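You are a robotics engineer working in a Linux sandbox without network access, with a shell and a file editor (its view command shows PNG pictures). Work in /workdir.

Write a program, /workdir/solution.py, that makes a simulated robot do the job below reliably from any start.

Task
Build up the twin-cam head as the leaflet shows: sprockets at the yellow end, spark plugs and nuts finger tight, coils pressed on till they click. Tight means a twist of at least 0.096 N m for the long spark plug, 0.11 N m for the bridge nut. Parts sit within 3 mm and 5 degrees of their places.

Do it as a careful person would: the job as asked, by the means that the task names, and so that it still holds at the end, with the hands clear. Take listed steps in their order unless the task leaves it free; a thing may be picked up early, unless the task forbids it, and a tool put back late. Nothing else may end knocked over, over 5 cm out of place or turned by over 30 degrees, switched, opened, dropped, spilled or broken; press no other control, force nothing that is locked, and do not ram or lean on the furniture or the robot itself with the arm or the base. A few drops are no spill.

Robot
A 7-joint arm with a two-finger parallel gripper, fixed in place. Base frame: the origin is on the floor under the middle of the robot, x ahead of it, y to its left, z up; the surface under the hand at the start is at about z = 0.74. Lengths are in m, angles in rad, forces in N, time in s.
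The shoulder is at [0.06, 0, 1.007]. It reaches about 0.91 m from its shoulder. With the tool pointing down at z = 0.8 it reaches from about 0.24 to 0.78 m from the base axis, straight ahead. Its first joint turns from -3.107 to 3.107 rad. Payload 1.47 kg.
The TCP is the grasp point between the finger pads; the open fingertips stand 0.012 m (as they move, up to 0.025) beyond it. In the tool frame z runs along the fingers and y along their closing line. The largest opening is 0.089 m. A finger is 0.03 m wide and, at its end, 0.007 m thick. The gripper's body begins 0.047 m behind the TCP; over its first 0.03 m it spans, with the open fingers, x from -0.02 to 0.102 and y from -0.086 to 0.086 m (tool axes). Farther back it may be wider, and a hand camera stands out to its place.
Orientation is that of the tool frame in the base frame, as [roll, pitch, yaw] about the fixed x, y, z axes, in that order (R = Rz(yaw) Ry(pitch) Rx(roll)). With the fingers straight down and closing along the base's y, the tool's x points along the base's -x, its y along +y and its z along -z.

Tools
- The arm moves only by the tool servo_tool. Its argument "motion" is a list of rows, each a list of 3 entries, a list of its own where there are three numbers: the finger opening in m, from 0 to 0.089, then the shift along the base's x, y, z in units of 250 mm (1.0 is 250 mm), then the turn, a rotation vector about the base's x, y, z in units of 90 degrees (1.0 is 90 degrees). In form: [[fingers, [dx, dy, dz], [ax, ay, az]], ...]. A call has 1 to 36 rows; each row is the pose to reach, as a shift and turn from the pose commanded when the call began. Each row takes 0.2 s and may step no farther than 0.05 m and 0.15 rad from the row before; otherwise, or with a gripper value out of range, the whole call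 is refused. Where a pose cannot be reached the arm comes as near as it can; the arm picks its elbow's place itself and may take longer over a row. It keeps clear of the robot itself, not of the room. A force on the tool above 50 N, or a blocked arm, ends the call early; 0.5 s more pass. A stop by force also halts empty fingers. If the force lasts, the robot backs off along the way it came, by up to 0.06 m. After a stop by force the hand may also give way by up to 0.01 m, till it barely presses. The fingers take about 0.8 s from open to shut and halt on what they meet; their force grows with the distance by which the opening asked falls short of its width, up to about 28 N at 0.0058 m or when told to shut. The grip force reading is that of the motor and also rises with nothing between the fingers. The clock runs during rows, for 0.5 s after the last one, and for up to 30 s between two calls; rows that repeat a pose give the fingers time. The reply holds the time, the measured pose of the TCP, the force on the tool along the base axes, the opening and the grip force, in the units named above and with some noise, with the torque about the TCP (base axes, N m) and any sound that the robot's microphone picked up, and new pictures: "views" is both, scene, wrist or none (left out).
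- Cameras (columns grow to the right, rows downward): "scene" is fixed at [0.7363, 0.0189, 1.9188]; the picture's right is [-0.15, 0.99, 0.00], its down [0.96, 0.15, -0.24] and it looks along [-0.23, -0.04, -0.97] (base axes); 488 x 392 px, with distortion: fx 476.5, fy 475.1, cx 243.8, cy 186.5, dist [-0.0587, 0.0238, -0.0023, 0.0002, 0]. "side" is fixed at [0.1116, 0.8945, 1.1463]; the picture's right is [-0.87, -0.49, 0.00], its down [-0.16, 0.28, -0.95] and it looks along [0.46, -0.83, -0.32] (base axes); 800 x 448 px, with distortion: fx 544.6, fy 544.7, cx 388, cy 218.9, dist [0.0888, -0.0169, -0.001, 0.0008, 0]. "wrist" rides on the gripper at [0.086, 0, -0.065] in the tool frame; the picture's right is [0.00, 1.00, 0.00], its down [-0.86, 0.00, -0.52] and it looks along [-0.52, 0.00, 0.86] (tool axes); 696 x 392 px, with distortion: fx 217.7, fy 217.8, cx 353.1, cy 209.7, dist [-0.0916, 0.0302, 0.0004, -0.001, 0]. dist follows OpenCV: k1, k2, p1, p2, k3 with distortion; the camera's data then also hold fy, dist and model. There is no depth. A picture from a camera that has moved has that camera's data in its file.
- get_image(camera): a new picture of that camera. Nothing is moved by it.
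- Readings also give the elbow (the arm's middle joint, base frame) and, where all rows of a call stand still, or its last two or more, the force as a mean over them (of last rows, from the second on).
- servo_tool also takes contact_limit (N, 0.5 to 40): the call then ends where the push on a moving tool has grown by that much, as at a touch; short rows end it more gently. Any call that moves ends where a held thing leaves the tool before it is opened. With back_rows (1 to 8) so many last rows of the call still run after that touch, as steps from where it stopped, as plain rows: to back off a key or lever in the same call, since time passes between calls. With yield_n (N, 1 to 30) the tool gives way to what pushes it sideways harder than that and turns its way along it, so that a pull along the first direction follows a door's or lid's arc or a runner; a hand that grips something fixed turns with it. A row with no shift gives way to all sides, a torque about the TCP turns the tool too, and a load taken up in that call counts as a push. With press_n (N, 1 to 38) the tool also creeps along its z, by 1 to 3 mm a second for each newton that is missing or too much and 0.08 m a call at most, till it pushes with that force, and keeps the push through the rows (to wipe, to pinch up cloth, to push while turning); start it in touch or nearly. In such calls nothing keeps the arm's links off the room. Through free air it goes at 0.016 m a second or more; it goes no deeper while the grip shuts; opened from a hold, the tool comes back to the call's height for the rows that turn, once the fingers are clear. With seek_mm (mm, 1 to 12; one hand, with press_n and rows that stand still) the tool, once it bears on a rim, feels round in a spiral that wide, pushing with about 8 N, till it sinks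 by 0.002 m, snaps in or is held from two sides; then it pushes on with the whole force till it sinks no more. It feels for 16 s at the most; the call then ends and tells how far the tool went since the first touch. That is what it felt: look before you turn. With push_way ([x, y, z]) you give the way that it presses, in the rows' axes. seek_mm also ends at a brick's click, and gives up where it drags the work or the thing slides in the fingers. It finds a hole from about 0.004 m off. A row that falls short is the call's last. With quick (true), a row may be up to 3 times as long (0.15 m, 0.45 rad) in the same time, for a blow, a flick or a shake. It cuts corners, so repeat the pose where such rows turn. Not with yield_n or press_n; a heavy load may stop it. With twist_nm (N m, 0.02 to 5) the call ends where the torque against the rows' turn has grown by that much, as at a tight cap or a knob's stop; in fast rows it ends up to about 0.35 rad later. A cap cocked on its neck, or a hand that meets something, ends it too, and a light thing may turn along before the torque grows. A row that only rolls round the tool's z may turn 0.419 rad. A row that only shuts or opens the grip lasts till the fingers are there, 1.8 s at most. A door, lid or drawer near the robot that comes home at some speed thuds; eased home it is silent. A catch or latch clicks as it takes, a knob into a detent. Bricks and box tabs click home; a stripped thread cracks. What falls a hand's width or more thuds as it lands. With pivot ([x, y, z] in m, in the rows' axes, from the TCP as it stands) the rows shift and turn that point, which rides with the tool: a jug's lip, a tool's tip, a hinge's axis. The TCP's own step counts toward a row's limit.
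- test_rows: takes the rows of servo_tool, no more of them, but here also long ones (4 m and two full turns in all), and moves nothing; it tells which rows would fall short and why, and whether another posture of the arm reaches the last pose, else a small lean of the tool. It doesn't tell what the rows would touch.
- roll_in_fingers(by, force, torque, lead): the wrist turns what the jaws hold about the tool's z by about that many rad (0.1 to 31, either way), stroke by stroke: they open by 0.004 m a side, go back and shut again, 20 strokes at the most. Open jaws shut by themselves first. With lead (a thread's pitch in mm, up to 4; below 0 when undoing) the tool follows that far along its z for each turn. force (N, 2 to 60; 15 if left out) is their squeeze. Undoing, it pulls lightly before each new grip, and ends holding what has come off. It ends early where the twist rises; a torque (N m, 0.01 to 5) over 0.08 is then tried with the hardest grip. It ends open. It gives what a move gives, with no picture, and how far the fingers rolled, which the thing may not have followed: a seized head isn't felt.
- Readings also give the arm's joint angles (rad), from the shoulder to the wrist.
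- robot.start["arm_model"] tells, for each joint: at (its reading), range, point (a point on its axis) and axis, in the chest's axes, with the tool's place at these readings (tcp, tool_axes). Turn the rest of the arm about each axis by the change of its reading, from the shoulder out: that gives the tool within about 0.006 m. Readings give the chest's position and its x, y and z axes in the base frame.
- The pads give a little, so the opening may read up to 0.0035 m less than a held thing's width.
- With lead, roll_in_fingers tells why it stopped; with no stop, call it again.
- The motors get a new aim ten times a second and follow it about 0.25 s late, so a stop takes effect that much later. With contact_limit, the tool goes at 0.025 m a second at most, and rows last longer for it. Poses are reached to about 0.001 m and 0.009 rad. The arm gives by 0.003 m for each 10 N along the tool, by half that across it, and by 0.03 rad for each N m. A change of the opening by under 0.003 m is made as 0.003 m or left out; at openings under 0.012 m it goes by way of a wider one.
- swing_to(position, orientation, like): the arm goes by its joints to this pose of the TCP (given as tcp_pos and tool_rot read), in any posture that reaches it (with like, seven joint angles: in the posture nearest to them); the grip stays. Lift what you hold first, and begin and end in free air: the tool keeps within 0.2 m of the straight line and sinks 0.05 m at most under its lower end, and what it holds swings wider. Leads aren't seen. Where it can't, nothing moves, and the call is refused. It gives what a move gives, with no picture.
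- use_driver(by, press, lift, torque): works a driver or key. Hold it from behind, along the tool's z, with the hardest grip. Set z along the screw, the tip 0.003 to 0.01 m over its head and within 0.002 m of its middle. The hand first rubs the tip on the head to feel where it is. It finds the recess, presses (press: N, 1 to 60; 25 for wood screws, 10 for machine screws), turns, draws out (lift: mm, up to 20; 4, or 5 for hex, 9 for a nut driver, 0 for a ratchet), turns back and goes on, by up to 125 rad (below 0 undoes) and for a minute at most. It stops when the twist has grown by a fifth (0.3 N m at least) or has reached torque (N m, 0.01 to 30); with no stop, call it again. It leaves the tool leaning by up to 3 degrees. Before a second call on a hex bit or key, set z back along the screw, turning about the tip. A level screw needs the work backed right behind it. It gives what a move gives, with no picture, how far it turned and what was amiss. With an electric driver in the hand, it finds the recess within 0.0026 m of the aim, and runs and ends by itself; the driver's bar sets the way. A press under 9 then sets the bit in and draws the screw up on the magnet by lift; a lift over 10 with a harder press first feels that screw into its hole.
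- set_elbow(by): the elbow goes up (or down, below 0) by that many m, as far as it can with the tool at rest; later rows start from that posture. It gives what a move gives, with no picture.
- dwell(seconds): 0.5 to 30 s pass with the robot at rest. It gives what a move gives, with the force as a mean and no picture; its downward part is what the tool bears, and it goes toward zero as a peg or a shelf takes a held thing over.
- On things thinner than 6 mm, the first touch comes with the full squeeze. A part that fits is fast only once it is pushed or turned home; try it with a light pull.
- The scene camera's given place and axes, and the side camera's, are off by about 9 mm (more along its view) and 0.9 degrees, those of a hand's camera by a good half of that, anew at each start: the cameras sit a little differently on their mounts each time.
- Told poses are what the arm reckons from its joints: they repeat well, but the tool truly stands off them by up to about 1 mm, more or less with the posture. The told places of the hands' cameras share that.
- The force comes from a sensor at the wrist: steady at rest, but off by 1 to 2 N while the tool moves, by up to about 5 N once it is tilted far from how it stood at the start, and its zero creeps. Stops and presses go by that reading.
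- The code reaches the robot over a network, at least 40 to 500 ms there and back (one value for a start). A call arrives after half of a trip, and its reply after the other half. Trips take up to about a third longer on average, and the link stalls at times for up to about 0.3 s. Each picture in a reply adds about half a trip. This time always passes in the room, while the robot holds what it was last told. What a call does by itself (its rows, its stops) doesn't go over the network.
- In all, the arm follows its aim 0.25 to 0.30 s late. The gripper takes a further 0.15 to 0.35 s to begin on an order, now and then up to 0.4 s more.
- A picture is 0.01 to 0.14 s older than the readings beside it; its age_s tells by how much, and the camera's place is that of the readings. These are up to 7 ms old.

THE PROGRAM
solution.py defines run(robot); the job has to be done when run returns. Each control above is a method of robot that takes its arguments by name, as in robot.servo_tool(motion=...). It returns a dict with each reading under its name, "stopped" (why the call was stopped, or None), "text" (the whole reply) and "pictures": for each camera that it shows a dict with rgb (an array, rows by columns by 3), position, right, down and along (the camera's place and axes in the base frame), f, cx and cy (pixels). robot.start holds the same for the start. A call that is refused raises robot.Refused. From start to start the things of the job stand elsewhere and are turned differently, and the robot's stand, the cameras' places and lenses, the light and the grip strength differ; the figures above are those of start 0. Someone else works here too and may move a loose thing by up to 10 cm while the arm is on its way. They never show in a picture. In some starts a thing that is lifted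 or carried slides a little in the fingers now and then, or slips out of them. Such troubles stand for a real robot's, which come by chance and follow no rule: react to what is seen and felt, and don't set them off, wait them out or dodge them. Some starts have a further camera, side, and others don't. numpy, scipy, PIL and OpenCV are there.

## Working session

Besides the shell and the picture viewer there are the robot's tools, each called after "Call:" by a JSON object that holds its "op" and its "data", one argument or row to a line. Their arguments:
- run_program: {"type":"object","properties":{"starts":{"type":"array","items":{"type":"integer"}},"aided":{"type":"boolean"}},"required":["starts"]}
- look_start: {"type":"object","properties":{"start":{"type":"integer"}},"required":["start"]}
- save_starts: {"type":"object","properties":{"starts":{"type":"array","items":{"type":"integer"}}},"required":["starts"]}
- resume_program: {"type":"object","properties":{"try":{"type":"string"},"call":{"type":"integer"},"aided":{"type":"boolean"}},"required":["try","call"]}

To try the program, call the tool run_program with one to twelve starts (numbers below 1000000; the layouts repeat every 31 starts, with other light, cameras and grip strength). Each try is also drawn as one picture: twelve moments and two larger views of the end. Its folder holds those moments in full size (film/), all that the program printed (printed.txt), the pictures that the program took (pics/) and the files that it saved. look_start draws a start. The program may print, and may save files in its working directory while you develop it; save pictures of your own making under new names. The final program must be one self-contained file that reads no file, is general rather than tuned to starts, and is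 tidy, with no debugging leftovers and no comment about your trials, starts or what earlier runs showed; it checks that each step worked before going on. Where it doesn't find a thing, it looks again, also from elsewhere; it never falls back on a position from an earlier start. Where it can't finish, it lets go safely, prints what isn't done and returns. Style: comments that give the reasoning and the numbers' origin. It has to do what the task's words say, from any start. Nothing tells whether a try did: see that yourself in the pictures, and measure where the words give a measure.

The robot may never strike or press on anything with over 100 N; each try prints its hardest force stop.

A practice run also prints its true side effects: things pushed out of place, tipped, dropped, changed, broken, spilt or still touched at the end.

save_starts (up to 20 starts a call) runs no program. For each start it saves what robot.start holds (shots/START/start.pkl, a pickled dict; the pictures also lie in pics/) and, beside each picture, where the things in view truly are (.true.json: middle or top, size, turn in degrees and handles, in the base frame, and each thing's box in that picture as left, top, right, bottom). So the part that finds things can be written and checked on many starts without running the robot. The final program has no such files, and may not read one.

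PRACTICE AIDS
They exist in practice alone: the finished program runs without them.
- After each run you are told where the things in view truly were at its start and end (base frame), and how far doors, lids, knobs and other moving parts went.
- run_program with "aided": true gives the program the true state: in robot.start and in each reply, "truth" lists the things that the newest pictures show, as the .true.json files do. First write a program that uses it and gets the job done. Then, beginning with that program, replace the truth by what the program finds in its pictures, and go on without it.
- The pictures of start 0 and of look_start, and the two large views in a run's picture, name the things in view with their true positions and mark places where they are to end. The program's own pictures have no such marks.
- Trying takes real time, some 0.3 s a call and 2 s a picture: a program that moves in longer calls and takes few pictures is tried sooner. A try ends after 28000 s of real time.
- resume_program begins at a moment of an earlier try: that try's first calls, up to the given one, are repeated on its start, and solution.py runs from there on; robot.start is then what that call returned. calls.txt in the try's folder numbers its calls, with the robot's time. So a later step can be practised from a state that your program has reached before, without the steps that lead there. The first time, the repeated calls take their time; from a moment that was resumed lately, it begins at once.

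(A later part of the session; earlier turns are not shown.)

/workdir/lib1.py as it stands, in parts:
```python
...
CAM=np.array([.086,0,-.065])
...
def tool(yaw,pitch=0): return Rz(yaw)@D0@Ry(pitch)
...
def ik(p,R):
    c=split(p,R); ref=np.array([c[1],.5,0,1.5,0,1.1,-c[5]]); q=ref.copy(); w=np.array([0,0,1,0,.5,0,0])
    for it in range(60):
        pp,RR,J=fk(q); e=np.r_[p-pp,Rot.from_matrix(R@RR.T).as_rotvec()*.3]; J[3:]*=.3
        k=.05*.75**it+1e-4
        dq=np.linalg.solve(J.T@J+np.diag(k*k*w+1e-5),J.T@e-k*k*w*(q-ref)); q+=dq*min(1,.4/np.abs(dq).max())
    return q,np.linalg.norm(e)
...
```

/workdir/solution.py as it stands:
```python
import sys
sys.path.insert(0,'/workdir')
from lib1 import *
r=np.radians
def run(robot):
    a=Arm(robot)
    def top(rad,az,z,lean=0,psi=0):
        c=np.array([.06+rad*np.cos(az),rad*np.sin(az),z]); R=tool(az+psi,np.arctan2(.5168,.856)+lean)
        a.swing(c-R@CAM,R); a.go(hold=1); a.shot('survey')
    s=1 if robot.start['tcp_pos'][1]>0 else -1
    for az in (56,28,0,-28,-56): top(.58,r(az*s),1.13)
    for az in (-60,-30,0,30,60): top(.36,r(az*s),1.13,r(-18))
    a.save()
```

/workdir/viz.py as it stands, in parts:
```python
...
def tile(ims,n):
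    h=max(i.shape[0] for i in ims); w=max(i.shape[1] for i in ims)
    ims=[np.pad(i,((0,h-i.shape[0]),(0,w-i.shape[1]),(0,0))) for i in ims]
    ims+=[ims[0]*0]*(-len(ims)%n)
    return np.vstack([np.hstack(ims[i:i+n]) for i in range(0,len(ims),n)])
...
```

Call:
{"op": "run_program", "data": {
  "starts": [0,1,3,4,6,7,8,10]
}}

```text
start 0: the program crashed; ended at 21 s after 16 calls; force stops 0; side effects: none; picture: runs/011_start0/film.png
truly, at the start (base frame, m): bucket tappet middle [0.533, 0.255, 0.753], turned 155.0 degrees; bucket tappet middle [0.596, 0.421, 0.753], turned -119.0 degrees; bucket tappet middle [0.74, 0.245, 0.753], turned -10.0 degrees; bucket tappet middle [0.521, 0.437, 0.753], turned -101.0 degrees; bucket tappet middle [0.749, 0.332, 0.753], turned 41.0 degrees; bucket tappet middle [0.398, -0.013, 0.753], turned -34.0 degrees; bucket tappet middle [0.724, 0.45, 0.753], turned 107.0 degrees; bucket tappet middle [0.696, -0.037, 0.753], turned 117.0 degrees; inlet camshaft middle [0.614, -0.33, 0.783], turned -90.0 degrees; exhaust camshaft middle [0.704, -0.321, 0.783], turned -90.0 degrees; cam bridge middle [0.437, 0.123, 0.752], turned -106.0 degrees; cam bridge middle [0.476, 0.196, 0.752], turned 80.0 degrees; long spark plug middle [0.461, -0.213, 0.788], turned -101.0 degrees; long spark plug middle [0.45, -0.272, 0.788], turned -101.0 degrees; pencil coil middle [0.362, -0.318, 0.76], turned -170.0 degrees; pencil coil middle [0.418, -0.45, 0.762], turned -63.0 degrees
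truly, at the end (base frame, m): bucket tappet middle [0.533, 0.255, 0.753], turned 155.0 degrees; bucket tappet middle [0.596, 0.421, 0.753], turned -119.0 degrees; bucket tappet middle [0.74, 0.245, 0.753], turned -10.0 degrees; bucket tappet middle [0.521, 0.437, 0.753], turned -101.0 degrees; bucket tappet middle [0.749, 0.332, 0.753], turned 41.0 degrees; bucket tappet middle [0.398, -0.013, 0.753], turned -34.0 degrees; bucket tappet middle [0.724, 0.45, 0.753], turned 107.0 degrees; bucket tappet middle [0.696, -0.037, 0.753], turned 117.0 degrees; inlet camshaft middle [0.614, -0.33, 0.783], turned -90.0 degrees; exhaust camshaft middle [0.704, -0.321, 0.783], turned -90.0 degrees; cam bridge middle [0.437, 0.123, 0.752], turned -106.0 degrees; cam bridge middle [0.476, 0.196, 0.752], turned 80.0 degrees; long spark plug middle [0.461, -0.213, 0.788], turned -101.0 degrees; long spark plug middle [0.45, -0.272, 0.788], turned -101.0 degrees; pencil coil middle [0.362, -0.318, 0.76], turned -170.0 degrees; pencil coil middle [0.418, -0.45, 0.762], turned -63.0 degrees
/workdir/lib1.py:79: RuntimeWarning: divide by zero encountered in scalar divide
  dq=np.linalg.solve(J.T@J+np.diag(k*k*w+1e-5),J.T@e-k*k*w*(q-ref)); q+=dq*min(1,.4/np.abs(dq).max())
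Traceback (most recent call last):
  File "solution.py", line 12, in run
    for az in (-60,-30,0,30,60): top(.36,r(az*s),1.13,r(-18))
                                 ~~~^^^^^^^^^^^^^^^^^^^^^^^^^
  File "solution.py", line 9, in top
    a.swing(c-R@CAM,R); a.go(hold=1); a.shot('survey')
    ~~~~~~~^^^^^^^^^^^
  File "/workdir/lib1.py", line 83, in swing
    o=s.r.swing_to(position=list(map(float,p)),orientation=list(Rot.from_matrix(R).as_euler('xyz')),like=list(q)); s.last=o; s.p=np.array(p,float); s.R=R
Refused: it found no way there; nothing moved

start 1: the program crashed; ended at 23 s after 16 calls; force stops 0; side effects: none; picture: runs/011_start1/film.png
truly, at the start (base frame, m): bucket tappet middle [0.371, 0.338, 0.753], turned -77.0 degrees; bucket tappet middle [0.709, 0.154, 0.753], turned -45.0 degrees; bucket tappet middle [0.698, 0.011, 0.753], turned -105.0 degrees; bucket tappet middle [0.467, 0.156, 0.753], turned -4.0 degrees; bucket tappet middle [0.329, 0.176, 0.753], turned -127.0 degrees; bucket tappet middle [0.717, 0.424, 0.753], turned 92.0 degrees; bucket tappet middle [0.347, 0.425, 0.753], turned -121.0 degrees; bucket tappet middle [0.633, 0.48, 0.753], turned 103.0 degrees; inlet camshaft middle [0.503, -0.357, 0.783], turned -89.0 degrees; exhaust camshaft middle [0.676, -0.405, 0.768], turned 140.0 degrees; cam bridge middle [0.388, 0.045, 0.752], turned -168.0 degrees; cam bridge middle [0.434, 0.265, 0.752], turned -83.0 degrees; long spark plug middle [0.376, -0.191, 0.788], turned -86.0 degrees; long spark plug middle [0.379, -0.251, 0.788], turned -86.0 degrees; pencil coil middle [0.377, -0.318, 0.799], turned -86.0 degrees; pencil coil middle [0.325, -0.395, 0.754], turned 58.0 degrees
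truly, at the end (base frame, m): bucket tappet middle [0.371, 0.338, 0.753], turned -77.0 degrees; bucket tappet middle [0.709, 0.154, 0.753], turned -45.0 degrees; bucket tappet middle [0.698, 0.011, 0.753], turned -105.0 degrees; bucket tappet middle [0.467, 0.156, 0.753], turned -4.0 degrees; bucket tappet middle [0.329, 0.176, 0.753], turned -127.0 degrees; bucket tappet middle [0.717, 0.424, 0.753], turned 92.0 degrees; bucket tappet middle [0.347, 0.425, 0.753], turned -121.0 degrees; bucket tappet middle [0.633, 0.48, 0.753], turned 103.0 degrees; inlet camshaft middle [0.503, -0.357, 0.783], turned -89.0 degrees; exhaust camshaft middle [0.676, -0.405, 0.768], turned 140.0 degrees; cam bridge middle [0.388, 0.045, 0.752], turned -168.0 degrees; cam bridge middle [0.434, 0.265, 0.752], turned -83.0 degrees; long spark plug middle [0.376, -0.191, 0.788], turned -86.0 degrees; long spark plug middle [0.379, -0.251, 0.788], turned -86.0 degrees; pencil coil middle [0.377, -0.318, 0.799], turned -86.0 degrees; pencil coil middle [0.325, -0.395, 0.754], turned 58.0 degrees
/workdir/lib1.py:79: RuntimeWarning: divide by zero encountered in scalar divide
  dq=np.linalg.solve(J.T@J+np.diag(k*k*w+1e-5),J.T@e-k*k*w*(q-ref)); q+=dq*min(1,.4/np.abs(dq).max())
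Traceback (most recent call last):
  File "solution.py", line 12, in run
    for az in (-60,-30,0,30,60): top(.36,r(az*s),1.13,r(-18))
                                 ~~~^^^^^^^^^^^^^^^^^^^^^^^^^
  File "solution.py", line 9, in top
    a.swing(c-R@CAM,R); a.go(hold=1); a.shot('survey')
    ~~~~~~~^^^^^^^^^^^
  File "/workdir/lib1.py", line 83, in swing
    o=s.r.swing_to(position=list(map(float,p)),orientation=list(Rot.from_matrix(R).as_euler('xyz')),like=list(q)); s.last=o; s.p=np.array(p,float); s.R=R
Refused: it found no way there; nothing moved

start 3: the program crashed; ended at 22 s after 16 calls; force stops 0; side effects: none; picture: runs/011_start3/film.png
truly, at the start (base frame, m): bucket tappet middle [0.805, 0.213, 0.753], turned 105.0 degrees; bucket tappet middle [0.821, 0.305, 0.753], turned -92.0 degrees; bucket tappet middle [0.421, 0.377, 0.753], turned -52.0 degrees; bucket tappet middle [0.493, 0.176, 0.753], turned -153.0 degrees; bucket tappet middle [0.706, 0.141, 0.753], turned -16.0 degrees; bucket tappet middle [0.848, 0.37, 0.753], turned 23.0 degrees; bucket tappet middle [0.41, -0.101, 0.753], turned 92.0 degrees; bucket tappet middle [0.681, 0.465, 0.753], turned -11.0 degrees; inlet camshaft middle [0.58, -0.314, 0.783], turned -112.0 degrees; exhaust camshaft middle [0.666, -0.34, 0.783], turned -112.0 degrees; cam bridge middle [0.517, 0.475, 0.752], turned -27.0 degrees; cam bridge middle [0.393, 0.085, 0.752], turned 26.0 degrees; long spark plug middle [0.445, -0.2, 0.788], turned -90.0 degrees; long spark plug middle [0.445, -0.26, 0.788], turned -90.0 degrees; pencil coil middle [0.347, -0.304, 0.753], turned -153.0 degrees; pencil coil middle [0.416, -0.448, 0.754], turned 120.0 degrees
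truly, at the end (base frame, m): bucket tappet middle [0.805, 0.213, 0.753], turned 105.0 degrees; bucket tappet middle [0.821, 0.305, 0.753], turned -92.0 degrees; bucket tappet middle [0.421, 0.377, 0.753], turned -52.0 degrees; bucket tappet middle [0.493, 0.176, 0.753], turned -153.0 degrees; bucket tappet middle [0.706, 0.141, 0.753], turned -16.0 degrees; bucket tappet middle [0.848, 0.37, 0.753], turned 23.0 degrees; bucket tappet middle [0.41, -0.101, 0.753], turned 92.0 degrees; bucket tappet middle [0.681, 0.465, 0.753], turned -11.0 degrees; inlet camshaft middle [0.58, -0.314, 0.783], turned -112.0 degrees; exhaust camshaft middle [0.666, -0.34, 0.783], turned -112.0 degrees; cam bridge middle [0.517, 0.475, 0.752], turned -27.0 degrees; cam bridge middle [0.393, 0.085, 0.752], turned 26.0 degrees; long spark plug middle [0.445, -0.2, 0.788], turned -90.0 degrees; long spark plug middle [0.445, -0.26, 0.788], turned -90.0 degrees; pencil coil middle [0.347, -0.304, 0.753], turned -153.0 degrees; pencil coil middle [0.416, -0.448, 0.754], turned 120.0 degrees
/workdir/lib1.py:79: RuntimeWarning: divide by zero encountered in scalar divide
  dq=np.linalg.solve(J.T@J+np.diag(k*k*w+1e-5),J.T@e-k*k*w*(q-ref)); q+=dq*min(1,.4/np.abs(dq).max())
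Traceback (most recent call last):
  File "solution.py", line 12, in run
    for az in (-60,-30,0,30,60): top(.36,r(az*s),1.13,r(-18))
                                 ~~~^^^^^^^^^^^^^^^^^^^^^^^^^
  File "solution.py", line 9, in top
    a.swing(c-R@CAM,R); a.go(hold=1); a.shot('survey')
    ~~~~~~~^^^^^^^^^^^
  File "/workdir/lib1.py", line 83, in swing
    o=s.r.swing_to(position=list(map(float,p)),orientation=list(Rot.from_matrix(R).as_euler('xyz')),like=list(q)); s.last=o; s.p=np.array(p,float); s.R=R
Refused: it found no way there; nothing moved

start 4: the program crashed; ended at 31 s after 25 calls; force stops 0; side effects: none; picture: runs/011_start4/film.png
truly, at the start (base frame, m): bucket tappet middle [0.564, 0.4, 0.753], turned -121.0 degrees; bucket tappet middle [0.659, 0.561, 0.753], turned -10.0 degrees; bucket tappet middle [0.446, 0.311, 0.753], turned -122.0 degrees; bucket tappet middle [0.741, 0.065, 0.753], turned 95.0 degrees; bucket tappet middle [0.449, 0.486, 0.753], turned 126.0 degrees; bucket tappet middle [0.772, 0.005, 0.753], turned -152.0 degrees; bucket tappet middle [0.455, 0.134, 0.753], turned -122.0 degrees; bucket tappet middle [0.443, 0.048, 0.753], turned 158.0 degrees; inlet camshaft middle [0.658, -0.231, 0.783], turned -83.0 degrees; exhaust camshaft middle [0.746, -0.211, 0.783], turned -83.0 degrees; cam bridge middle [0.501, 0.256, 0.752], turned 174.0 degrees; cam bridge middle [0.545, 0.57, 0.752], turned 60.0 degrees; long spark plug middle [0.503, -0.14, 0.788], turned -89.0 degrees; long spark plug middle [0.504, -0.2, 0.788], turned -89.0 degrees; pencil coil middle [0.439, -0.24, 0.754], turned 99.0 degrees; pencil coil middle [0.497, -0.379, 0.76], turned -92.0 degrees
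truly, at the end (base frame, m): bucket tappet middle [0.564, 0.4, 0.753], turned -121.0 degrees; bucket tappet middle [0.659, 0.561, 0.753], turned -10.0 degrees; bucket tappet middle [0.446, 0.311, 0.753], turned -122.0 degrees; bucket tappet middle [0.741, 0.065, 0.753], turned 95.0 degrees; bucket tappet middle [0.449, 0.486, 0.753], turned 126.0 degrees; bucket tappet middle [0.772, 0.005, 0.753], turned -152.0 degrees; bucket tappet middle [0.455, 0.134, 0.753], turned -122.0 degrees; bucket tappet middle [0.443, 0.048, 0.753], turned 158.0 degrees; inlet camshaft middle [0.658, -0.231, 0.783], turned -83.0 degrees; exhaust camshaft middle [0.746, -0.211, 0.783], turned -83.0 degrees; cam bridge middle [0.501, 0.256, 0.752], turned 174.0 degrees; cam bridge middle [0.545, 0.57, 0.752], turned 60.0 degrees; long spark plug middle [0.503, -0.14, 0.788], turned -89.0 degrees; long spark plug middle [0.504, -0.2, 0.788], turned -89.0 degrees; pencil coil middle [0.439, -0.24, 0.754], turned 99.0 degrees; pencil coil middle [0.497, -0.379, 0.76], turned -92.0 degrees
/workdir/lib1.py:79: RuntimeWarning: divide by zero encountered in scalar divide
  dq=np.linalg.solve(J.T@J+np.diag(k*k*w+1e-5),J.T@e-k*k*w*(q-ref)); q+=dq*min(1,.4/np.abs(dq).max())
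Traceback (most recent call last):
  File "solution.py", line 12, in run
    for az in (-60,-30,0,30,60): top(.36,r(az*s),1.13,r(-18))
                                 ~~~^^^^^^^^^^^^^^^^^^^^^^^^^
  File "solution.py", line 9, in top
    a.swing(c-R@CAM,R); a.go(hold=1); a.shot('survey')
    ~~~~~~~^^^^^^^^^^^
  File "/workdir/lib1.py", line 83, in swing
    o=s.r.swing_to(position=list(map(float,p)),orientation=list(Rot.from_matrix(R).as_euler('xyz')),like=list(q)); s.last=o; s.p=np.array(p,float); s.R=R
Refused: it found no way there; nothing moved

start 6: the program crashed; ended at 25 s after 16 calls; force stops 0; side effects: none; picture: runs/011_start6/film.png
truly, at the start (base frame, m): bucket tappet middle [0.485, 0.215, 0.753], turned -28.0 degrees; bucket tappet middle [0.541, 0.289, 0.753], turned -132.0 degrees; bucket tappet middle [0.494, 0.385, 0.753], turned 163.0 degrees; bucket tappet middle [0.704, -0.009, 0.753], turned 68.0 degrees; bucket tappet middle [0.444, 0.318, 0.753], turned 99.0 degrees; bucket tappet middle [0.618, 0.426, 0.753], turned 152.0 degrees; bucket tappet middle [0.417, -0.116, 0.753], turned -8.0 degrees; bucket tappet middle [0.839, 0.164, 0.753], turned -7.0 degrees; inlet camshaft middle [0.59, -0.361, 0.783], turned -87.0 degrees; exhaust camshaft middle [0.679, -0.348, 0.783], turned -87.0 degrees; cam bridge middle [0.457, 0.057, 0.752], turned 180.0 degrees; cam bridge middle [0.394, 0.018, 0.752], turned 11.0 degrees; long spark plug middle [0.48, -0.314, 0.788], turned -118.0 degrees; long spark plug middle [0.452, -0.367, 0.788], turned -118.0 degrees; pencil coil middle [0.335, -0.429, 0.752], turned 155.0 degrees; pencil coil middle [0.439, -0.597, 0.754], turned -11.0 degrees
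truly, at the end (base frame, m): bucket tappet middle [0.485, 0.215, 0.753], turned -28.0 degrees; bucket tappet middle [0.541, 0.289, 0.753], turned -132.0 degrees; bucket tappet middle [0.494, 0.385, 0.753], turned 163.0 degrees; bucket tappet middle [0.704, -0.009, 0.753], turned 68.0 degrees; bucket tappet middle [0.444, 0.318, 0.753], turned 99.0 degrees; bucket tappet middle [0.618, 0.426, 0.753], turned 152.0 degrees; bucket tappet middle [0.417, -0.116, 0.753], turned -8.0 degrees; bucket tappet middle [0.839, 0.164, 0.753], turned -7.0 degrees; inlet camshaft middle [0.59, -0.361, 0.783], turned -87.0 degrees; exhaust camshaft middle [0.679, -0.348, 0.783], turned -87.0 degrees; cam bridge middle [0.457, 0.057, 0.752], turned 180.0 degrees; cam bridge middle [0.394, 0.018, 0.752], turned 11.0 degrees; long spark plug middle [0.48, -0.314, 0.788], turned -118.0 degrees; long spark plug middle [0.452, -0.367, 0.788], turned -118.0 degrees; pencil coil middle [0.335, -0.429, 0.752], turned 155.0 degrees; pencil coil middle [0.439, -0.597, 0.754], turned -11.0 degrees
/workdir/lib1.py:79: RuntimeWarning: divide by zero encountered in scalar divide
  dq=np.linalg.solve(J.T@J+np.diag(k*k*w+1e-5),J.T@e-k*k*w*(q-ref)); q+=dq*min(1,.4/np.abs(dq).max())
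Traceback (most recent call last):
  File "solution.py", line 12, in run
    for az in (-60,-30,0,30,60): top(.36,r(az*s),1.13,r(-18))
                                 ~~~^^^^^^^^^^^^^^^^^^^^^^^^^
  File "solution.py", line 9, in top
    a.swing(c-R@CAM,R); a.go(hold=1); a.shot('survey')
    ~~~~~~~^^^^^^^^^^^
  File "/workdir/lib1.py", line 83, in swing
    o=s.r.swing_to(position=list(map(float,p)),orientation=list(Rot.from_matrix(R).as_euler('xyz')),like=list(q)); s.last=o; s.p=np.array(p,float); s.R=R
Refused: it found no way there; nothing moved

start 7: the program crashed; ended at 28 s after 25 calls; force stops 0; side effects: none; picture: runs/011_start7/film.png
truly, at the start (base frame, m): bucket tappet middle [0.591, 0.486, 0.753], turned -49.0 degrees; bucket tappet middle [0.389, 0.488, 0.753], turned 33.0 degrees; bucket tappet middle [0.561, -0.016, 0.753], turned -137.0 degrees; bucket tappet middle [0.685, 0.324, 0.753], turned -106.0 degrees; bucket tappet middle [0.548, 0.082, 0.753], turned 148.0 degrees; bucket tappet middle [0.602, 0.409, 0.753], turned -20.0 degrees; bucket tappet middle [0.311, 0.572, 0.753], turned -104.0 degrees; bucket tappet middle [0.55, 0.175, 0.753], turned 144.0 degrees; inlet camshaft middle [0.447, -0.284, 0.783], turned -80.0 degrees; exhaust camshaft middle [0.609, -0.323, 0.768], turned 129.0 degrees; cam bridge middle [0.272, 0.094, 0.752], turned 163.0 degrees; cam bridge middle [0.294, 0.239, 0.752], turned -98.0 degrees; long spark plug middle [0.297, -0.119, 0.788], turned -92.0 degrees; long spark plug middle [0.294, -0.179, 0.788], turned -92.0 degrees; pencil coil middle [0.238, -0.266, 0.76], turned 14.0 degrees; pencil coil middle [0.326, -0.335, 0.756], turned -39.0 degrees
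truly, at the end (base frame, m): bucket tappet middle [0.591, 0.486, 0.753], turned -49.0 degrees; bucket tappet middle [0.389, 0.488, 0.753], turned 33.0 degrees; bucket tappet middle [0.561, -0.016, 0.753], turned -137.0 degrees; bucket tappet middle [0.685, 0.324, 0.753], turned -106.0 degrees; bucket tappet middle [0.548, 0.082, 0.753], turned 148.0 degrees; bucket tappet middle [0.602, 0.409, 0.753], turned -20.0 degrees; bucket tappet middle [0.311, 0.572, 0.753], turned -104.0 degrees; bucket tappet middle [0.55, 0.175, 0.753], turned 144.0 degrees; inlet camshaft middle [0.447, -0.284, 0.783], turned -80.0 degrees; exhaust camshaft middle [0.609, -0.323, 0.768], turned 129.0 degrees; cam bridge middle [0.272, 0.094, 0.752], turned 163.0 degrees; cam bridge middle [0.294, 0.239, 0.752], turned -98.0 degrees; long spark plug middle [0.297, -0.119, 0.788], turned -92.0 degrees; long spark plug middle [0.294, -0.179, 0.788], turned -92.0 degrees; pencil coil middle [0.238, -0.266, 0.76], turned 14.0 degrees; pencil coil middle [0.326, -0.335, 0.756], turned -39.0 degrees
/workdir/lib1.py:79: RuntimeWarning: divide by zero encountered in scalar divide
  dq=np.linalg.solve(J.T@J+np.diag(k*k*w+1e-5),J.T@e-k*k*w*(q-ref)); q+=dq*min(1,.4/np.abs(dq).max())
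Traceback (most recent call last):
  File "solution.py", line 12, in run
    for az in (-60,-30,0,30,60): top(.36,r(az*s),1.13,r(-18))
                                 ~~~^^^^^^^^^^^^^^^^^^^^^^^^^
  File "solution.py", line 9, in top
    a.swing(c-R@CAM,R); a.go(hold=1); a.shot('survey')
    ~~~~~~~^^^^^^^^^^^
  File "/workdir/lib1.py", line 83, in swing
    o=s.r.swing_to(position=list(map(float,p)),orientation=list(Rot.from_matrix(R).as_euler('xyz')),like=list(q)); s.last=o; s.p=np.array(p,float); s.R=R
Refused: it found no way there; nothing moved

start 8: the program crashed; ended at 22 s after 16 calls; force stops 0; side effects: none; picture: runs/011_start8/film.png
truly, at the start (base frame, m): bucket tappet middle [0.332, 0.285, 0.753], turned 82.0 degrees; bucket tappet middle [0.799, 0.259, 0.753], turned -15.0 degrees; bucket tappet middle [0.682, 0.493, 0.753], turned -171.0 degrees; bucket tappet middle [0.443, 0.434, 0.753], turned -88.0 degrees; bucket tappet middle [0.439, 0.383, 0.753], turned 35.0 degrees; bucket tappet middle [0.372, 0.036, 0.753], turned -78.0 degrees; bucket tappet middle [0.719, 0.125, 0.753], turned -126.0 degrees; bucket tappet middle [0.404, 0.129, 0.753], turned -68.0 degrees; inlet camshaft middle [0.599, -0.338, 0.783], turned -90.0 degrees; exhaust camshaft middle [0.795, -0.384, 0.768], turned -49.0 degrees; cam bridge middle [0.441, 0.215, 0.752], turned -89.0 degrees; cam bridge middle [0.469, 0.293, 0.752], turned -92.0 degrees; long spark plug middle [0.396, -0.156, 0.788], turned -76.0 degrees; long spark plug middle [0.41, -0.214, 0.788], turned -76.0 degrees; pencil coil middle [0.389, -0.302, 0.762], turned 140.0 degrees; pencil coil middle [0.509, -0.494, 0.754], turned 161.0 degrees
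truly, at the end (base frame, m): bucket tappet middle [0.332, 0.285, 0.753], turned 82.0 degrees; bucket tappet middle [0.799, 0.259, 0.753], turned -15.0 degrees; bucket tappet middle [0.682, 0.493, 0.753], turned -171.0 degrees; bucket tappet middle [0.443, 0.434, 0.753], turned -88.0 degrees; bucket tappet middle [0.439, 0.383, 0.753], turned 35.0 degrees; bucket tappet middle [0.372, 0.036, 0.753], turned -78.0 degrees; bucket tappet middle [0.719, 0.125, 0.753], turned -126.0 degrees; bucket tappet middle [0.404, 0.129, 0.753], turned -68.0 degrees; inlet camshaft middle [0.599, -0.338, 0.783], turned -90.0 degrees; exhaust camshaft middle [0.795, -0.384, 0.768], turned -49.0 degrees; cam bridge middle [0.441, 0.215, 0.752], turned -89.0 degrees; cam bridge middle [0.469, 0.293, 0.752], turned -92.0 degrees; long spark plug middle [0.396, -0.156, 0.788], turned -76.0 degrees; long spark plug middle [0.41, -0.214, 0.788], turned -76.0 degrees; pencil coil middle [0.389, -0.302, 0.762], turned 140.0 degrees; pencil coil middle [0.509, -0.494, 0.754], turned 161.0 degrees
/workdir/lib1.py:79: RuntimeWarning: divide by zero encountered in scalar divide
  dq=np.linalg.solve(J.T@J+np.diag(k*k*w+1e-5),J.T@e-k*k*w*(q-ref)); q+=dq*min(1,.4/np.abs(dq).max())
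Traceback (most recent call last):
  File "solution.py", line 12, in run
    for az in (-60,-30,0,30,60): top(.36,r(az*s),1.13,r(-18))
                                 ~~~^^^^^^^^^^^^^^^^^^^^^^^^^
  File "solution.py", line 9, in top
    a.swing(c-R@CAM,R); a.go(hold=1); a.shot('survey')
    ~~~~~~~^^^^^^^^^^^
  File "/workdir/lib1.py", line 83, in swing
    o=s.r.swing_to(position=list(map(float,p)),orientation=list(Rot.from_matrix(R).as_euler('xyz')),like=list(q)); s.last=o; s.p=np.array(p,float); s.R=R
Refused: it found no way there; nothing moved

start 10: the program crashed; ended at 18 s after 16 calls; force stops 0; side effects: none; picture: runs/011_start10/film.png
truly, at the start (base frame, m): bucket tappet middle [0.748, 0.182, 0.753], turned -52.0 degrees; bucket tappet middle [0.853, 0.079, 0.753], turned 153.0 degrees; bucket tappet middle [0.572, 0.322, 0.753], turned 107.0 degrees; bucket tappet middle [0.491, -0.012, 0.753], turned 164.0 degrees; bucket tappet middle [0.518, 0.304, 0.753], turned 159.0 degrees; bucket tappet middle [0.461, 0.338, 0.753], turned -84.0 degrees; bucket tappet middle [0.702, -0.121, 0.753], turned -97.0 degrees; bucket tappet middle [0.446, 0.174, 0.753], turned -160.0 degrees; inlet camshaft middle [0.6, -0.452, 0.783], turned -92.0 degrees; exhaust camshaft middle [0.69, -0.447, 0.783], turned -92.0 degrees; cam bridge middle [0.416, -0.083, 0.752], turned 3.0 degrees; cam bridge middle [0.473, 0.05, 0.752], turned -85.0 degrees; long spark plug middle [0.438, -0.365, 0.788], turned -105.0 degrees; long spark plug middle [0.423, -0.423, 0.788], turned -105.0 degrees; pencil coil middle [0.458, -0.519, 0.759], turned -15.0 degrees; pencil coil middle [0.395, -0.622, 0.76], turned -105.0 degrees
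truly, at the end (base frame, m): bucket tappet middle [0.748, 0.182, 0.753], turned -52.0 degrees; bucket tappet middle [0.853, 0.079, 0.753], turned 153.0 degrees; bucket tappet middle [0.572, 0.322, 0.753], turned 107.0 degrees; bucket tappet middle [0.491, -0.012, 0.753], turned 164.0 degrees; bucket tappet middle [0.518, 0.304, 0.753], turned 159.0 degrees; bucket tappet middle [0.461, 0.338, 0.753], turned -84.0 degrees; bucket tappet middle [0.702, -0.121, 0.753], turned -97.0 degrees; bucket tappet middle [0.446, 0.174, 0.753], turned -160.0 degrees; inlet camshaft middle [0.6, -0.452, 0.783], turned -92.0 degrees; exhaust camshaft middle [0.69, -0.447, 0.783], turned -92.0 degrees; cam bridge middle [0.416, -0.083, 0.752], turned 3.0 degrees; cam bridge middle [0.473, 0.05, 0.752], turned -85.0 degrees; long spark plug middle [0.438, -0.365, 0.788], turned -105.0 degrees; long spark plug middle [0.423, -0.423, 0.788], turned -105.0 degrees; pencil coil middle [0.458, -0.519, 0.759], turned -15.0 degrees; pencil coil middle [0.395, -0.622, 0.76], turned -105.0 degrees
/workdir/lib1.py:79: RuntimeWarning: divide by zero encountered in scalar divide
  dq=np.linalg.solve(J.T@J+np.diag(k*k*w+1e-5),J.T@e-k*k*w*(q-ref)); q+=dq*min(1,.4/np.abs(dq).max())
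Traceback (most recent call last):
  File "solution.py", line 12, in run
    for az in (-60,-30,0,30,60): top(.36,r(az*s),1.13,r(-18))
                                 ~~~^^^^^^^^^^^^^^^^^^^^^^^^^
  File "solution.py", line 9, in top
    a.swing(c-R@CAM,R); a.go(hold=1); a.shot('survey')
    ~~~~~~~^^^^^^^^^^^
  File "/workdir/lib1.py", line 83, in swing
    o=s.r.swing_to(position=list(map(float,p)),orientation=list(Rot.from_matrix(R).as_euler('xyz')),like=list(q)); s.last=o; s.p=np.array(p,float); s.R=R
Refused: it found no way there; nothing moved
```

```bash
cd /workdir && sed -i 's/top(.36,r(az\*s),1.13,r(-18))/top(.45,r(az*s),1.13,r(-24))/' solution.py && sed -i 's/q+=dq\*min(1,.4\/np.abs(dq).max())/q+=dq*.4\/max(.4,np.abs(dq).max())/' lib1.py && python3 -c "
from lib1 import *
np.set_printoptions(precision=3,suppress=True)
r=np.radians
for rad,l in ((.36,-18),(.45,-24),(.58,0)):
    az=0;c=np.array([.06+rad*np.cos(az),rad*np.sin(az),1.13]); R=tool(az,np.arctan2(.5168,.856)+r(l)); print(c-R@CAM,ik(c-R@CAM,R))
"
```

```text
[0.351 0.    1.047] (array([ 0.   , -0.864,  0.   ,  2.563,  0.   ,  1.213,  0.   ]), np.float64(1.7364893084471124e-16))
[0.433 0.    1.055] (array([ 0.   , -0.465,  0.   ,  2.264,  0.   ,  1.218,  0.   ]), np.float64(4.976109265106402e-16))
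[0.6  0.   1.03] (array([ 0.   , -0.139,  0.   ,  2.228,  0.   ,  0.509,  0.   ]), np.float64(8.009196204408592e-16))
```

Call:
{"op": "run_program", "data": {
  "starts": [0]
}}

```text
start 0: the program ran to its end; ended at 32 s after 30 calls; force stops 0; side effects: none; picture: runs/012_start0/film.png
truly, at the start (base frame, m): bucket tappet middle [0.533, 0.255, 0.753], turned 155.0 degrees; bucket tappet middle [0.596, 0.421, 0.753], turned -119.0 degrees; bucket tappet middle [0.74, 0.245, 0.753], turned -10.0 degrees; bucket tappet middle [0.521, 0.437, 0.753], turned -101.0 degrees; bucket tappet middle [0.749, 0.332, 0.753], turned 41.0 degrees; bucket tappet middle [0.398, -0.013, 0.753], turned -34.0 degrees; bucket tappet middle [0.724, 0.45, 0.753], turned 107.0 degrees; bucket tappet middle [0.696, -0.037, 0.753], turned 117.0 degrees; inlet camshaft middle [0.614, -0.33, 0.783], turned -90.0 degrees; exhaust camshaft middle [0.704, -0.321, 0.783], turned -90.0 degrees; cam bridge middle [0.437, 0.123, 0.752], turned -106.0 degrees; cam bridge middle [0.476, 0.196, 0.752], turned 80.0 degrees; long spark plug middle [0.461, -0.213, 0.788], turned -101.0 degrees; long spark plug middle [0.45, -0.272, 0.788], turned -101.0 degrees; pencil coil middle [0.362, -0.318, 0.76], turned -170.0 degrees; pencil coil middle [0.418, -0.45, 0.762], turned -63.0 degrees
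truly, at the end (base frame, m): bucket tappet middle [0.533, 0.255, 0.753], turned 155.0 degrees; bucket tappet middle [0.596, 0.421, 0.753], turned -119.0 degrees; bucket tappet middle [0.74, 0.245, 0.753], turned -10.0 degrees; bucket tappet middle [0.521, 0.437, 0.753], turned -101.0 degrees; bucket tappet middle [0.749, 0.332, 0.753], turned 41.0 degrees; bucket tappet middle [0.398, -0.013, 0.753], turned -34.0 degrees; bucket tappet middle [0.724, 0.45, 0.753], turned 107.0 degrees; bucket tappet middle [0.696, -0.037, 0.753], turned 117.0 degrees; inlet camshaft middle [0.614, -0.33, 0.783], turned -90.0 degrees; exhaust camshaft middle [0.704, -0.321, 0.783], turned -90.0 degrees; cam bridge middle [0.437, 0.123, 0.752], turned -106.0 degrees; cam bridge middle [0.476, 0.196, 0.752], turned 80.0 degrees; long spark plug middle [0.461, -0.213, 0.788], turned -101.0 degrees; long spark plug middle [0.45, -0.272, 0.788], turned -101.0 degrees; pencil coil middle [0.362, -0.318, 0.76], turned -170.0 degrees; pencil coil middle [0.418, -0.45, 0.762], turned -63.0 degrees
```

```bash
cd /workdir && python3 -c "
from viz import *
S=pickle.load(open('runs/012_start0/shots.pkl','rb'))
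cv2.imwrite('v/a.png',tile([S[i]['pic']['rgb'][...,::-1] for i in (1,2,3,6,7,8)],2))
"; ls -la runs/012_start0 runs/012_start0/pics | head -30; df -h /workdir | tail -1
```

```text
runs/012_start0:
total 9232
drwxr-xr-x  4 agent agent    4096 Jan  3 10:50 .
drwxr-xr-x 19 agent agent    4096 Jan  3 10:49 ..
-rw-r--r--  1 agent agent     584 Jan  1  1970 calls.txt
drwxr-xr-x  2 agent agent    4096 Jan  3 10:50 film
-rw-r--r--  1 agent agent 1229979 Jan  1  1970 film.png
drwxr-xr-x  2 agent agent    4096 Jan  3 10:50 pics
-rw-r--r--  1 agent agent       0 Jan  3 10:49 printed.txt
-rw-r--r--  1 agent agent 8193053 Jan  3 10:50 shots.pkl
-rw-r--r--  1 agent agent     480 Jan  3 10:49 solution.py

runs/012_start0/pics:
total 4884
drwxr-xr-x 2 agent agent   4096 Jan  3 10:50 .
drwxr-xr-x 4 agent agent   4096 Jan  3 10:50 ..
-rw-r--r-- 1 agent agent    276 Jan  1  1970 000_scene.json
-rw-r--r-- 1 agent agent 249152 Jan  1  1970 000_scene.png
-rw-r--r-- 1 agent agent    276 Jan  1  1970 000_side.json
-rw-r--r-- 1 agent agent 538268 Jan  1  1970 000_side.png
-rw-r--r-- 1 agent agent    272 Jan  1  1970 000_wrist.json
-rw-r--r-- 1 agent agent 371391 Jan  1  1970 000_wrist.png
-rw-r--r-- 1 agent agent    276 Jan  1  1970 003_wrist.json
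-rw-r--r-- 1 agent agent 366379 Jan  1  1970 003_wrist.png
-rw-r--r-- 1 agent agent    273 Jan  1  1970 007_wrist.json
-rw-r--r-- 1 agent agent 384464 Jan  1  1970 007_wrist.png
-rw-r--r-- 1 agent agent    268 Jan  1  1970 010_wrist.json
-rw-r--r-- 1 agent agent 364700 Jan  1  1970 010_wrist.png
-rw-r--r-- 1 agent agent    273 Jan  1  1970 014_wrist.json
-rw-r--r-- 1 agent agent 379146 Jan  1  1970 014_wrist.png
/dev/vda        252G  1.8G   80G   3% /
```

View /workdir/v/a.png

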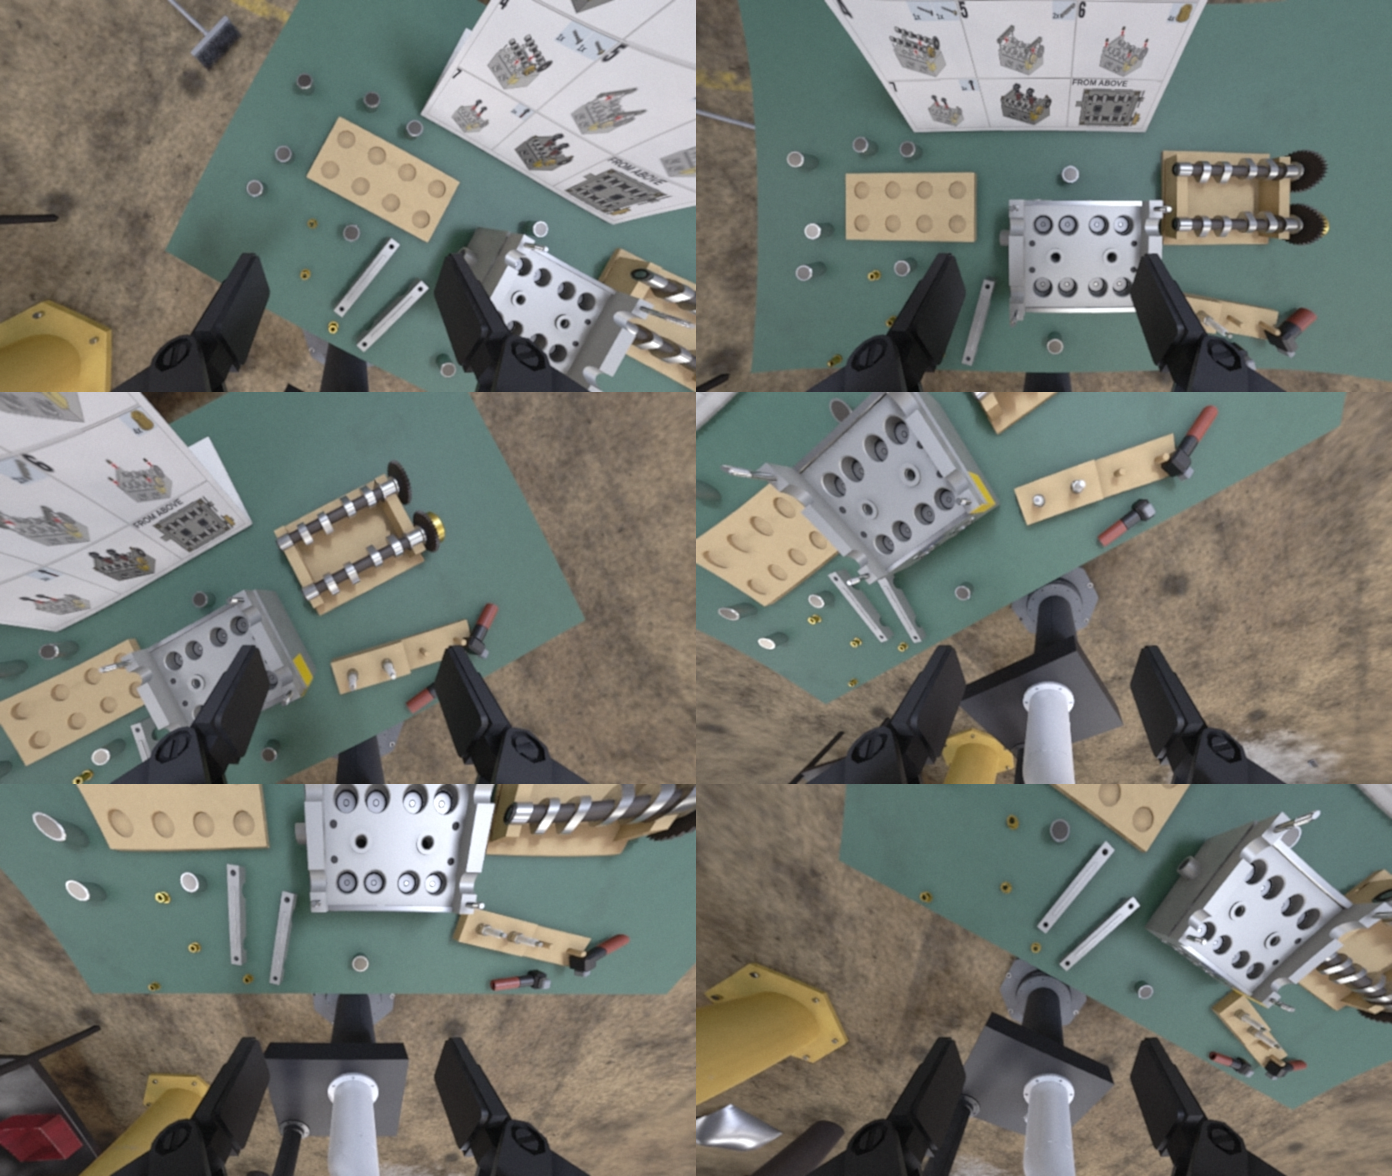

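```bash
cd /workdir && cat runs/011_start1/pics/003_wrist.json; echo; cat > data.py <<'EOF'
import glob,json,cv2,numpy as np
def pics(run):
    out=[]
    for f in sorted(glob.glob(f'/workdir/runs/{run}/pics/*_wrist.json'))[1:]:
        p=json.load(open(f)); p['rgb']=np.ascontiguousarray(cv2.imread(f[:-5]+'.png')[...,::-1]); out.append(p)
    return out
EOF
python3 -c "
from viz import *
from data import pics
ims=[];hs=[]
for s in (0,1,3,4,6,7,8,10):
    P=pics(f'011_start{s}'); ims.append(P[2]['rgb'][...,::-1])
    a=np.concatenate([cv2.GaussianBlur(p['rgb'].astype(np.float32),(0,0),.7).reshape(-1,3) for p in P[:5]]); a=a[a[:,1]>50]
    L=np.log(a+4); l=L[:,0]-L[:,1]; m=L[:,2]-L[:,1]
    H=np.histogram2d(m,l,bins=300,range=[[-1.4,.4],[-.8,1.]])[0]
    g=(l<-.15); print(s,np.median(a[g],0),np.median(l[g]).round(3),np.median(m[g]).round(3),[np.median(p['rgb'][(p['rgb'][...,0]*1.2<p['rgb'][...,1])],0)[1] for p in P[:5]], 'white',np.median(a[(a[:,1]>170)&(abs(m)<.15)],0))
    h=cv2.applyColorMap((np.log1p(H)/np.log1p(H.max())*255).astype(np.uint8),cv2.COLORMAP_JET); cv2.drawMarker(h,(133,233),(255,255,255),0,10); hs.append(h)
cv2.imwrite('v/a.png',tile(ims,2)); cv2.imwrite('v/b.png',tile(hs,4))
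"
```

```text
{"position": [0.3848, 0.4812, 1.1302], "right": [0.831, -0.5562, 0.004], "down": [-0.5562, -0.831, -0.0002], "along": [0.0034, -0.0021, -1.0], "f": 217.7, "cx": 353.1, "cy": 209.7, "fy": 217.8, "dist": [-0.0916, 0.0302, 0.0004, -0.001, 0], "model": "radial", "age_s": 0.029}
0 [ 91.23619  117.86397  112.322525] -0.241 -0.044 [np.float64(119.0), np.float64(118.0), np.float64(120.0), np.float64(117.0), np.float64(116.0)] white [201.8551  200.79362 207.7753 ]
1 [ 78.024124 106.13428  102.28433 ] -0.287 -0.036 [np.float64(111.0), np.float64(110.0), np.float64(96.0), np.float64(104.0), np.float64(97.0)] white [173.13707 180.14252 189.57973]
3 [ 81.67353  110.210846 104.11912 ] -0.279 -0.053 [np.float64(107.0), np.float64(112.0), np.float64(101.0), np.float64(121.0), np.float64(110.0)] white [191.92343 195.98381 201.67072]
4 [ 95.06995  121.05963  113.896286] -0.232 -0.06 [np.float64(130.0), np.float64(115.0), np.float64(124.0), np.float64(112.0), np.float64(120.0)] white [202.70148 198.98486 202.48799]
6 [ 81.941895 109.45416  107.61218 ] -0.274 -0.016 [np.float64(110.0), np.float64(100.0), np.float64(110.0), np.float64(114.0), np.float64(115.0)] white [195.19418 200.60902 215.89545]
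7 [ 92.58008 116.96904 110.74327] -0.221 -0.054 [np.float64(115.0), np.float64(125.0), np.float64(116.0), np.float64(109.0), np.float64(121.0)] white [209.07928 203.0143  208.01083]
8 [ 84.11702 109.86864 106.82736] -0.253 -0.032 [np.float64(107.0), np.float64(101.0), np.float64(123.0), np.float64(112.0), np.float64(111.0)] white [199.85748 202.22949 213.06665]
10 [ 83.206245 107.81433  101.795334] -0.25 -0.06 [np.float64(115.0), np.float64(105.0), np.float64(105.0), np.float64(108.0), np.float64(113.0)] white [192.7601  193.4516  197.86554]
```

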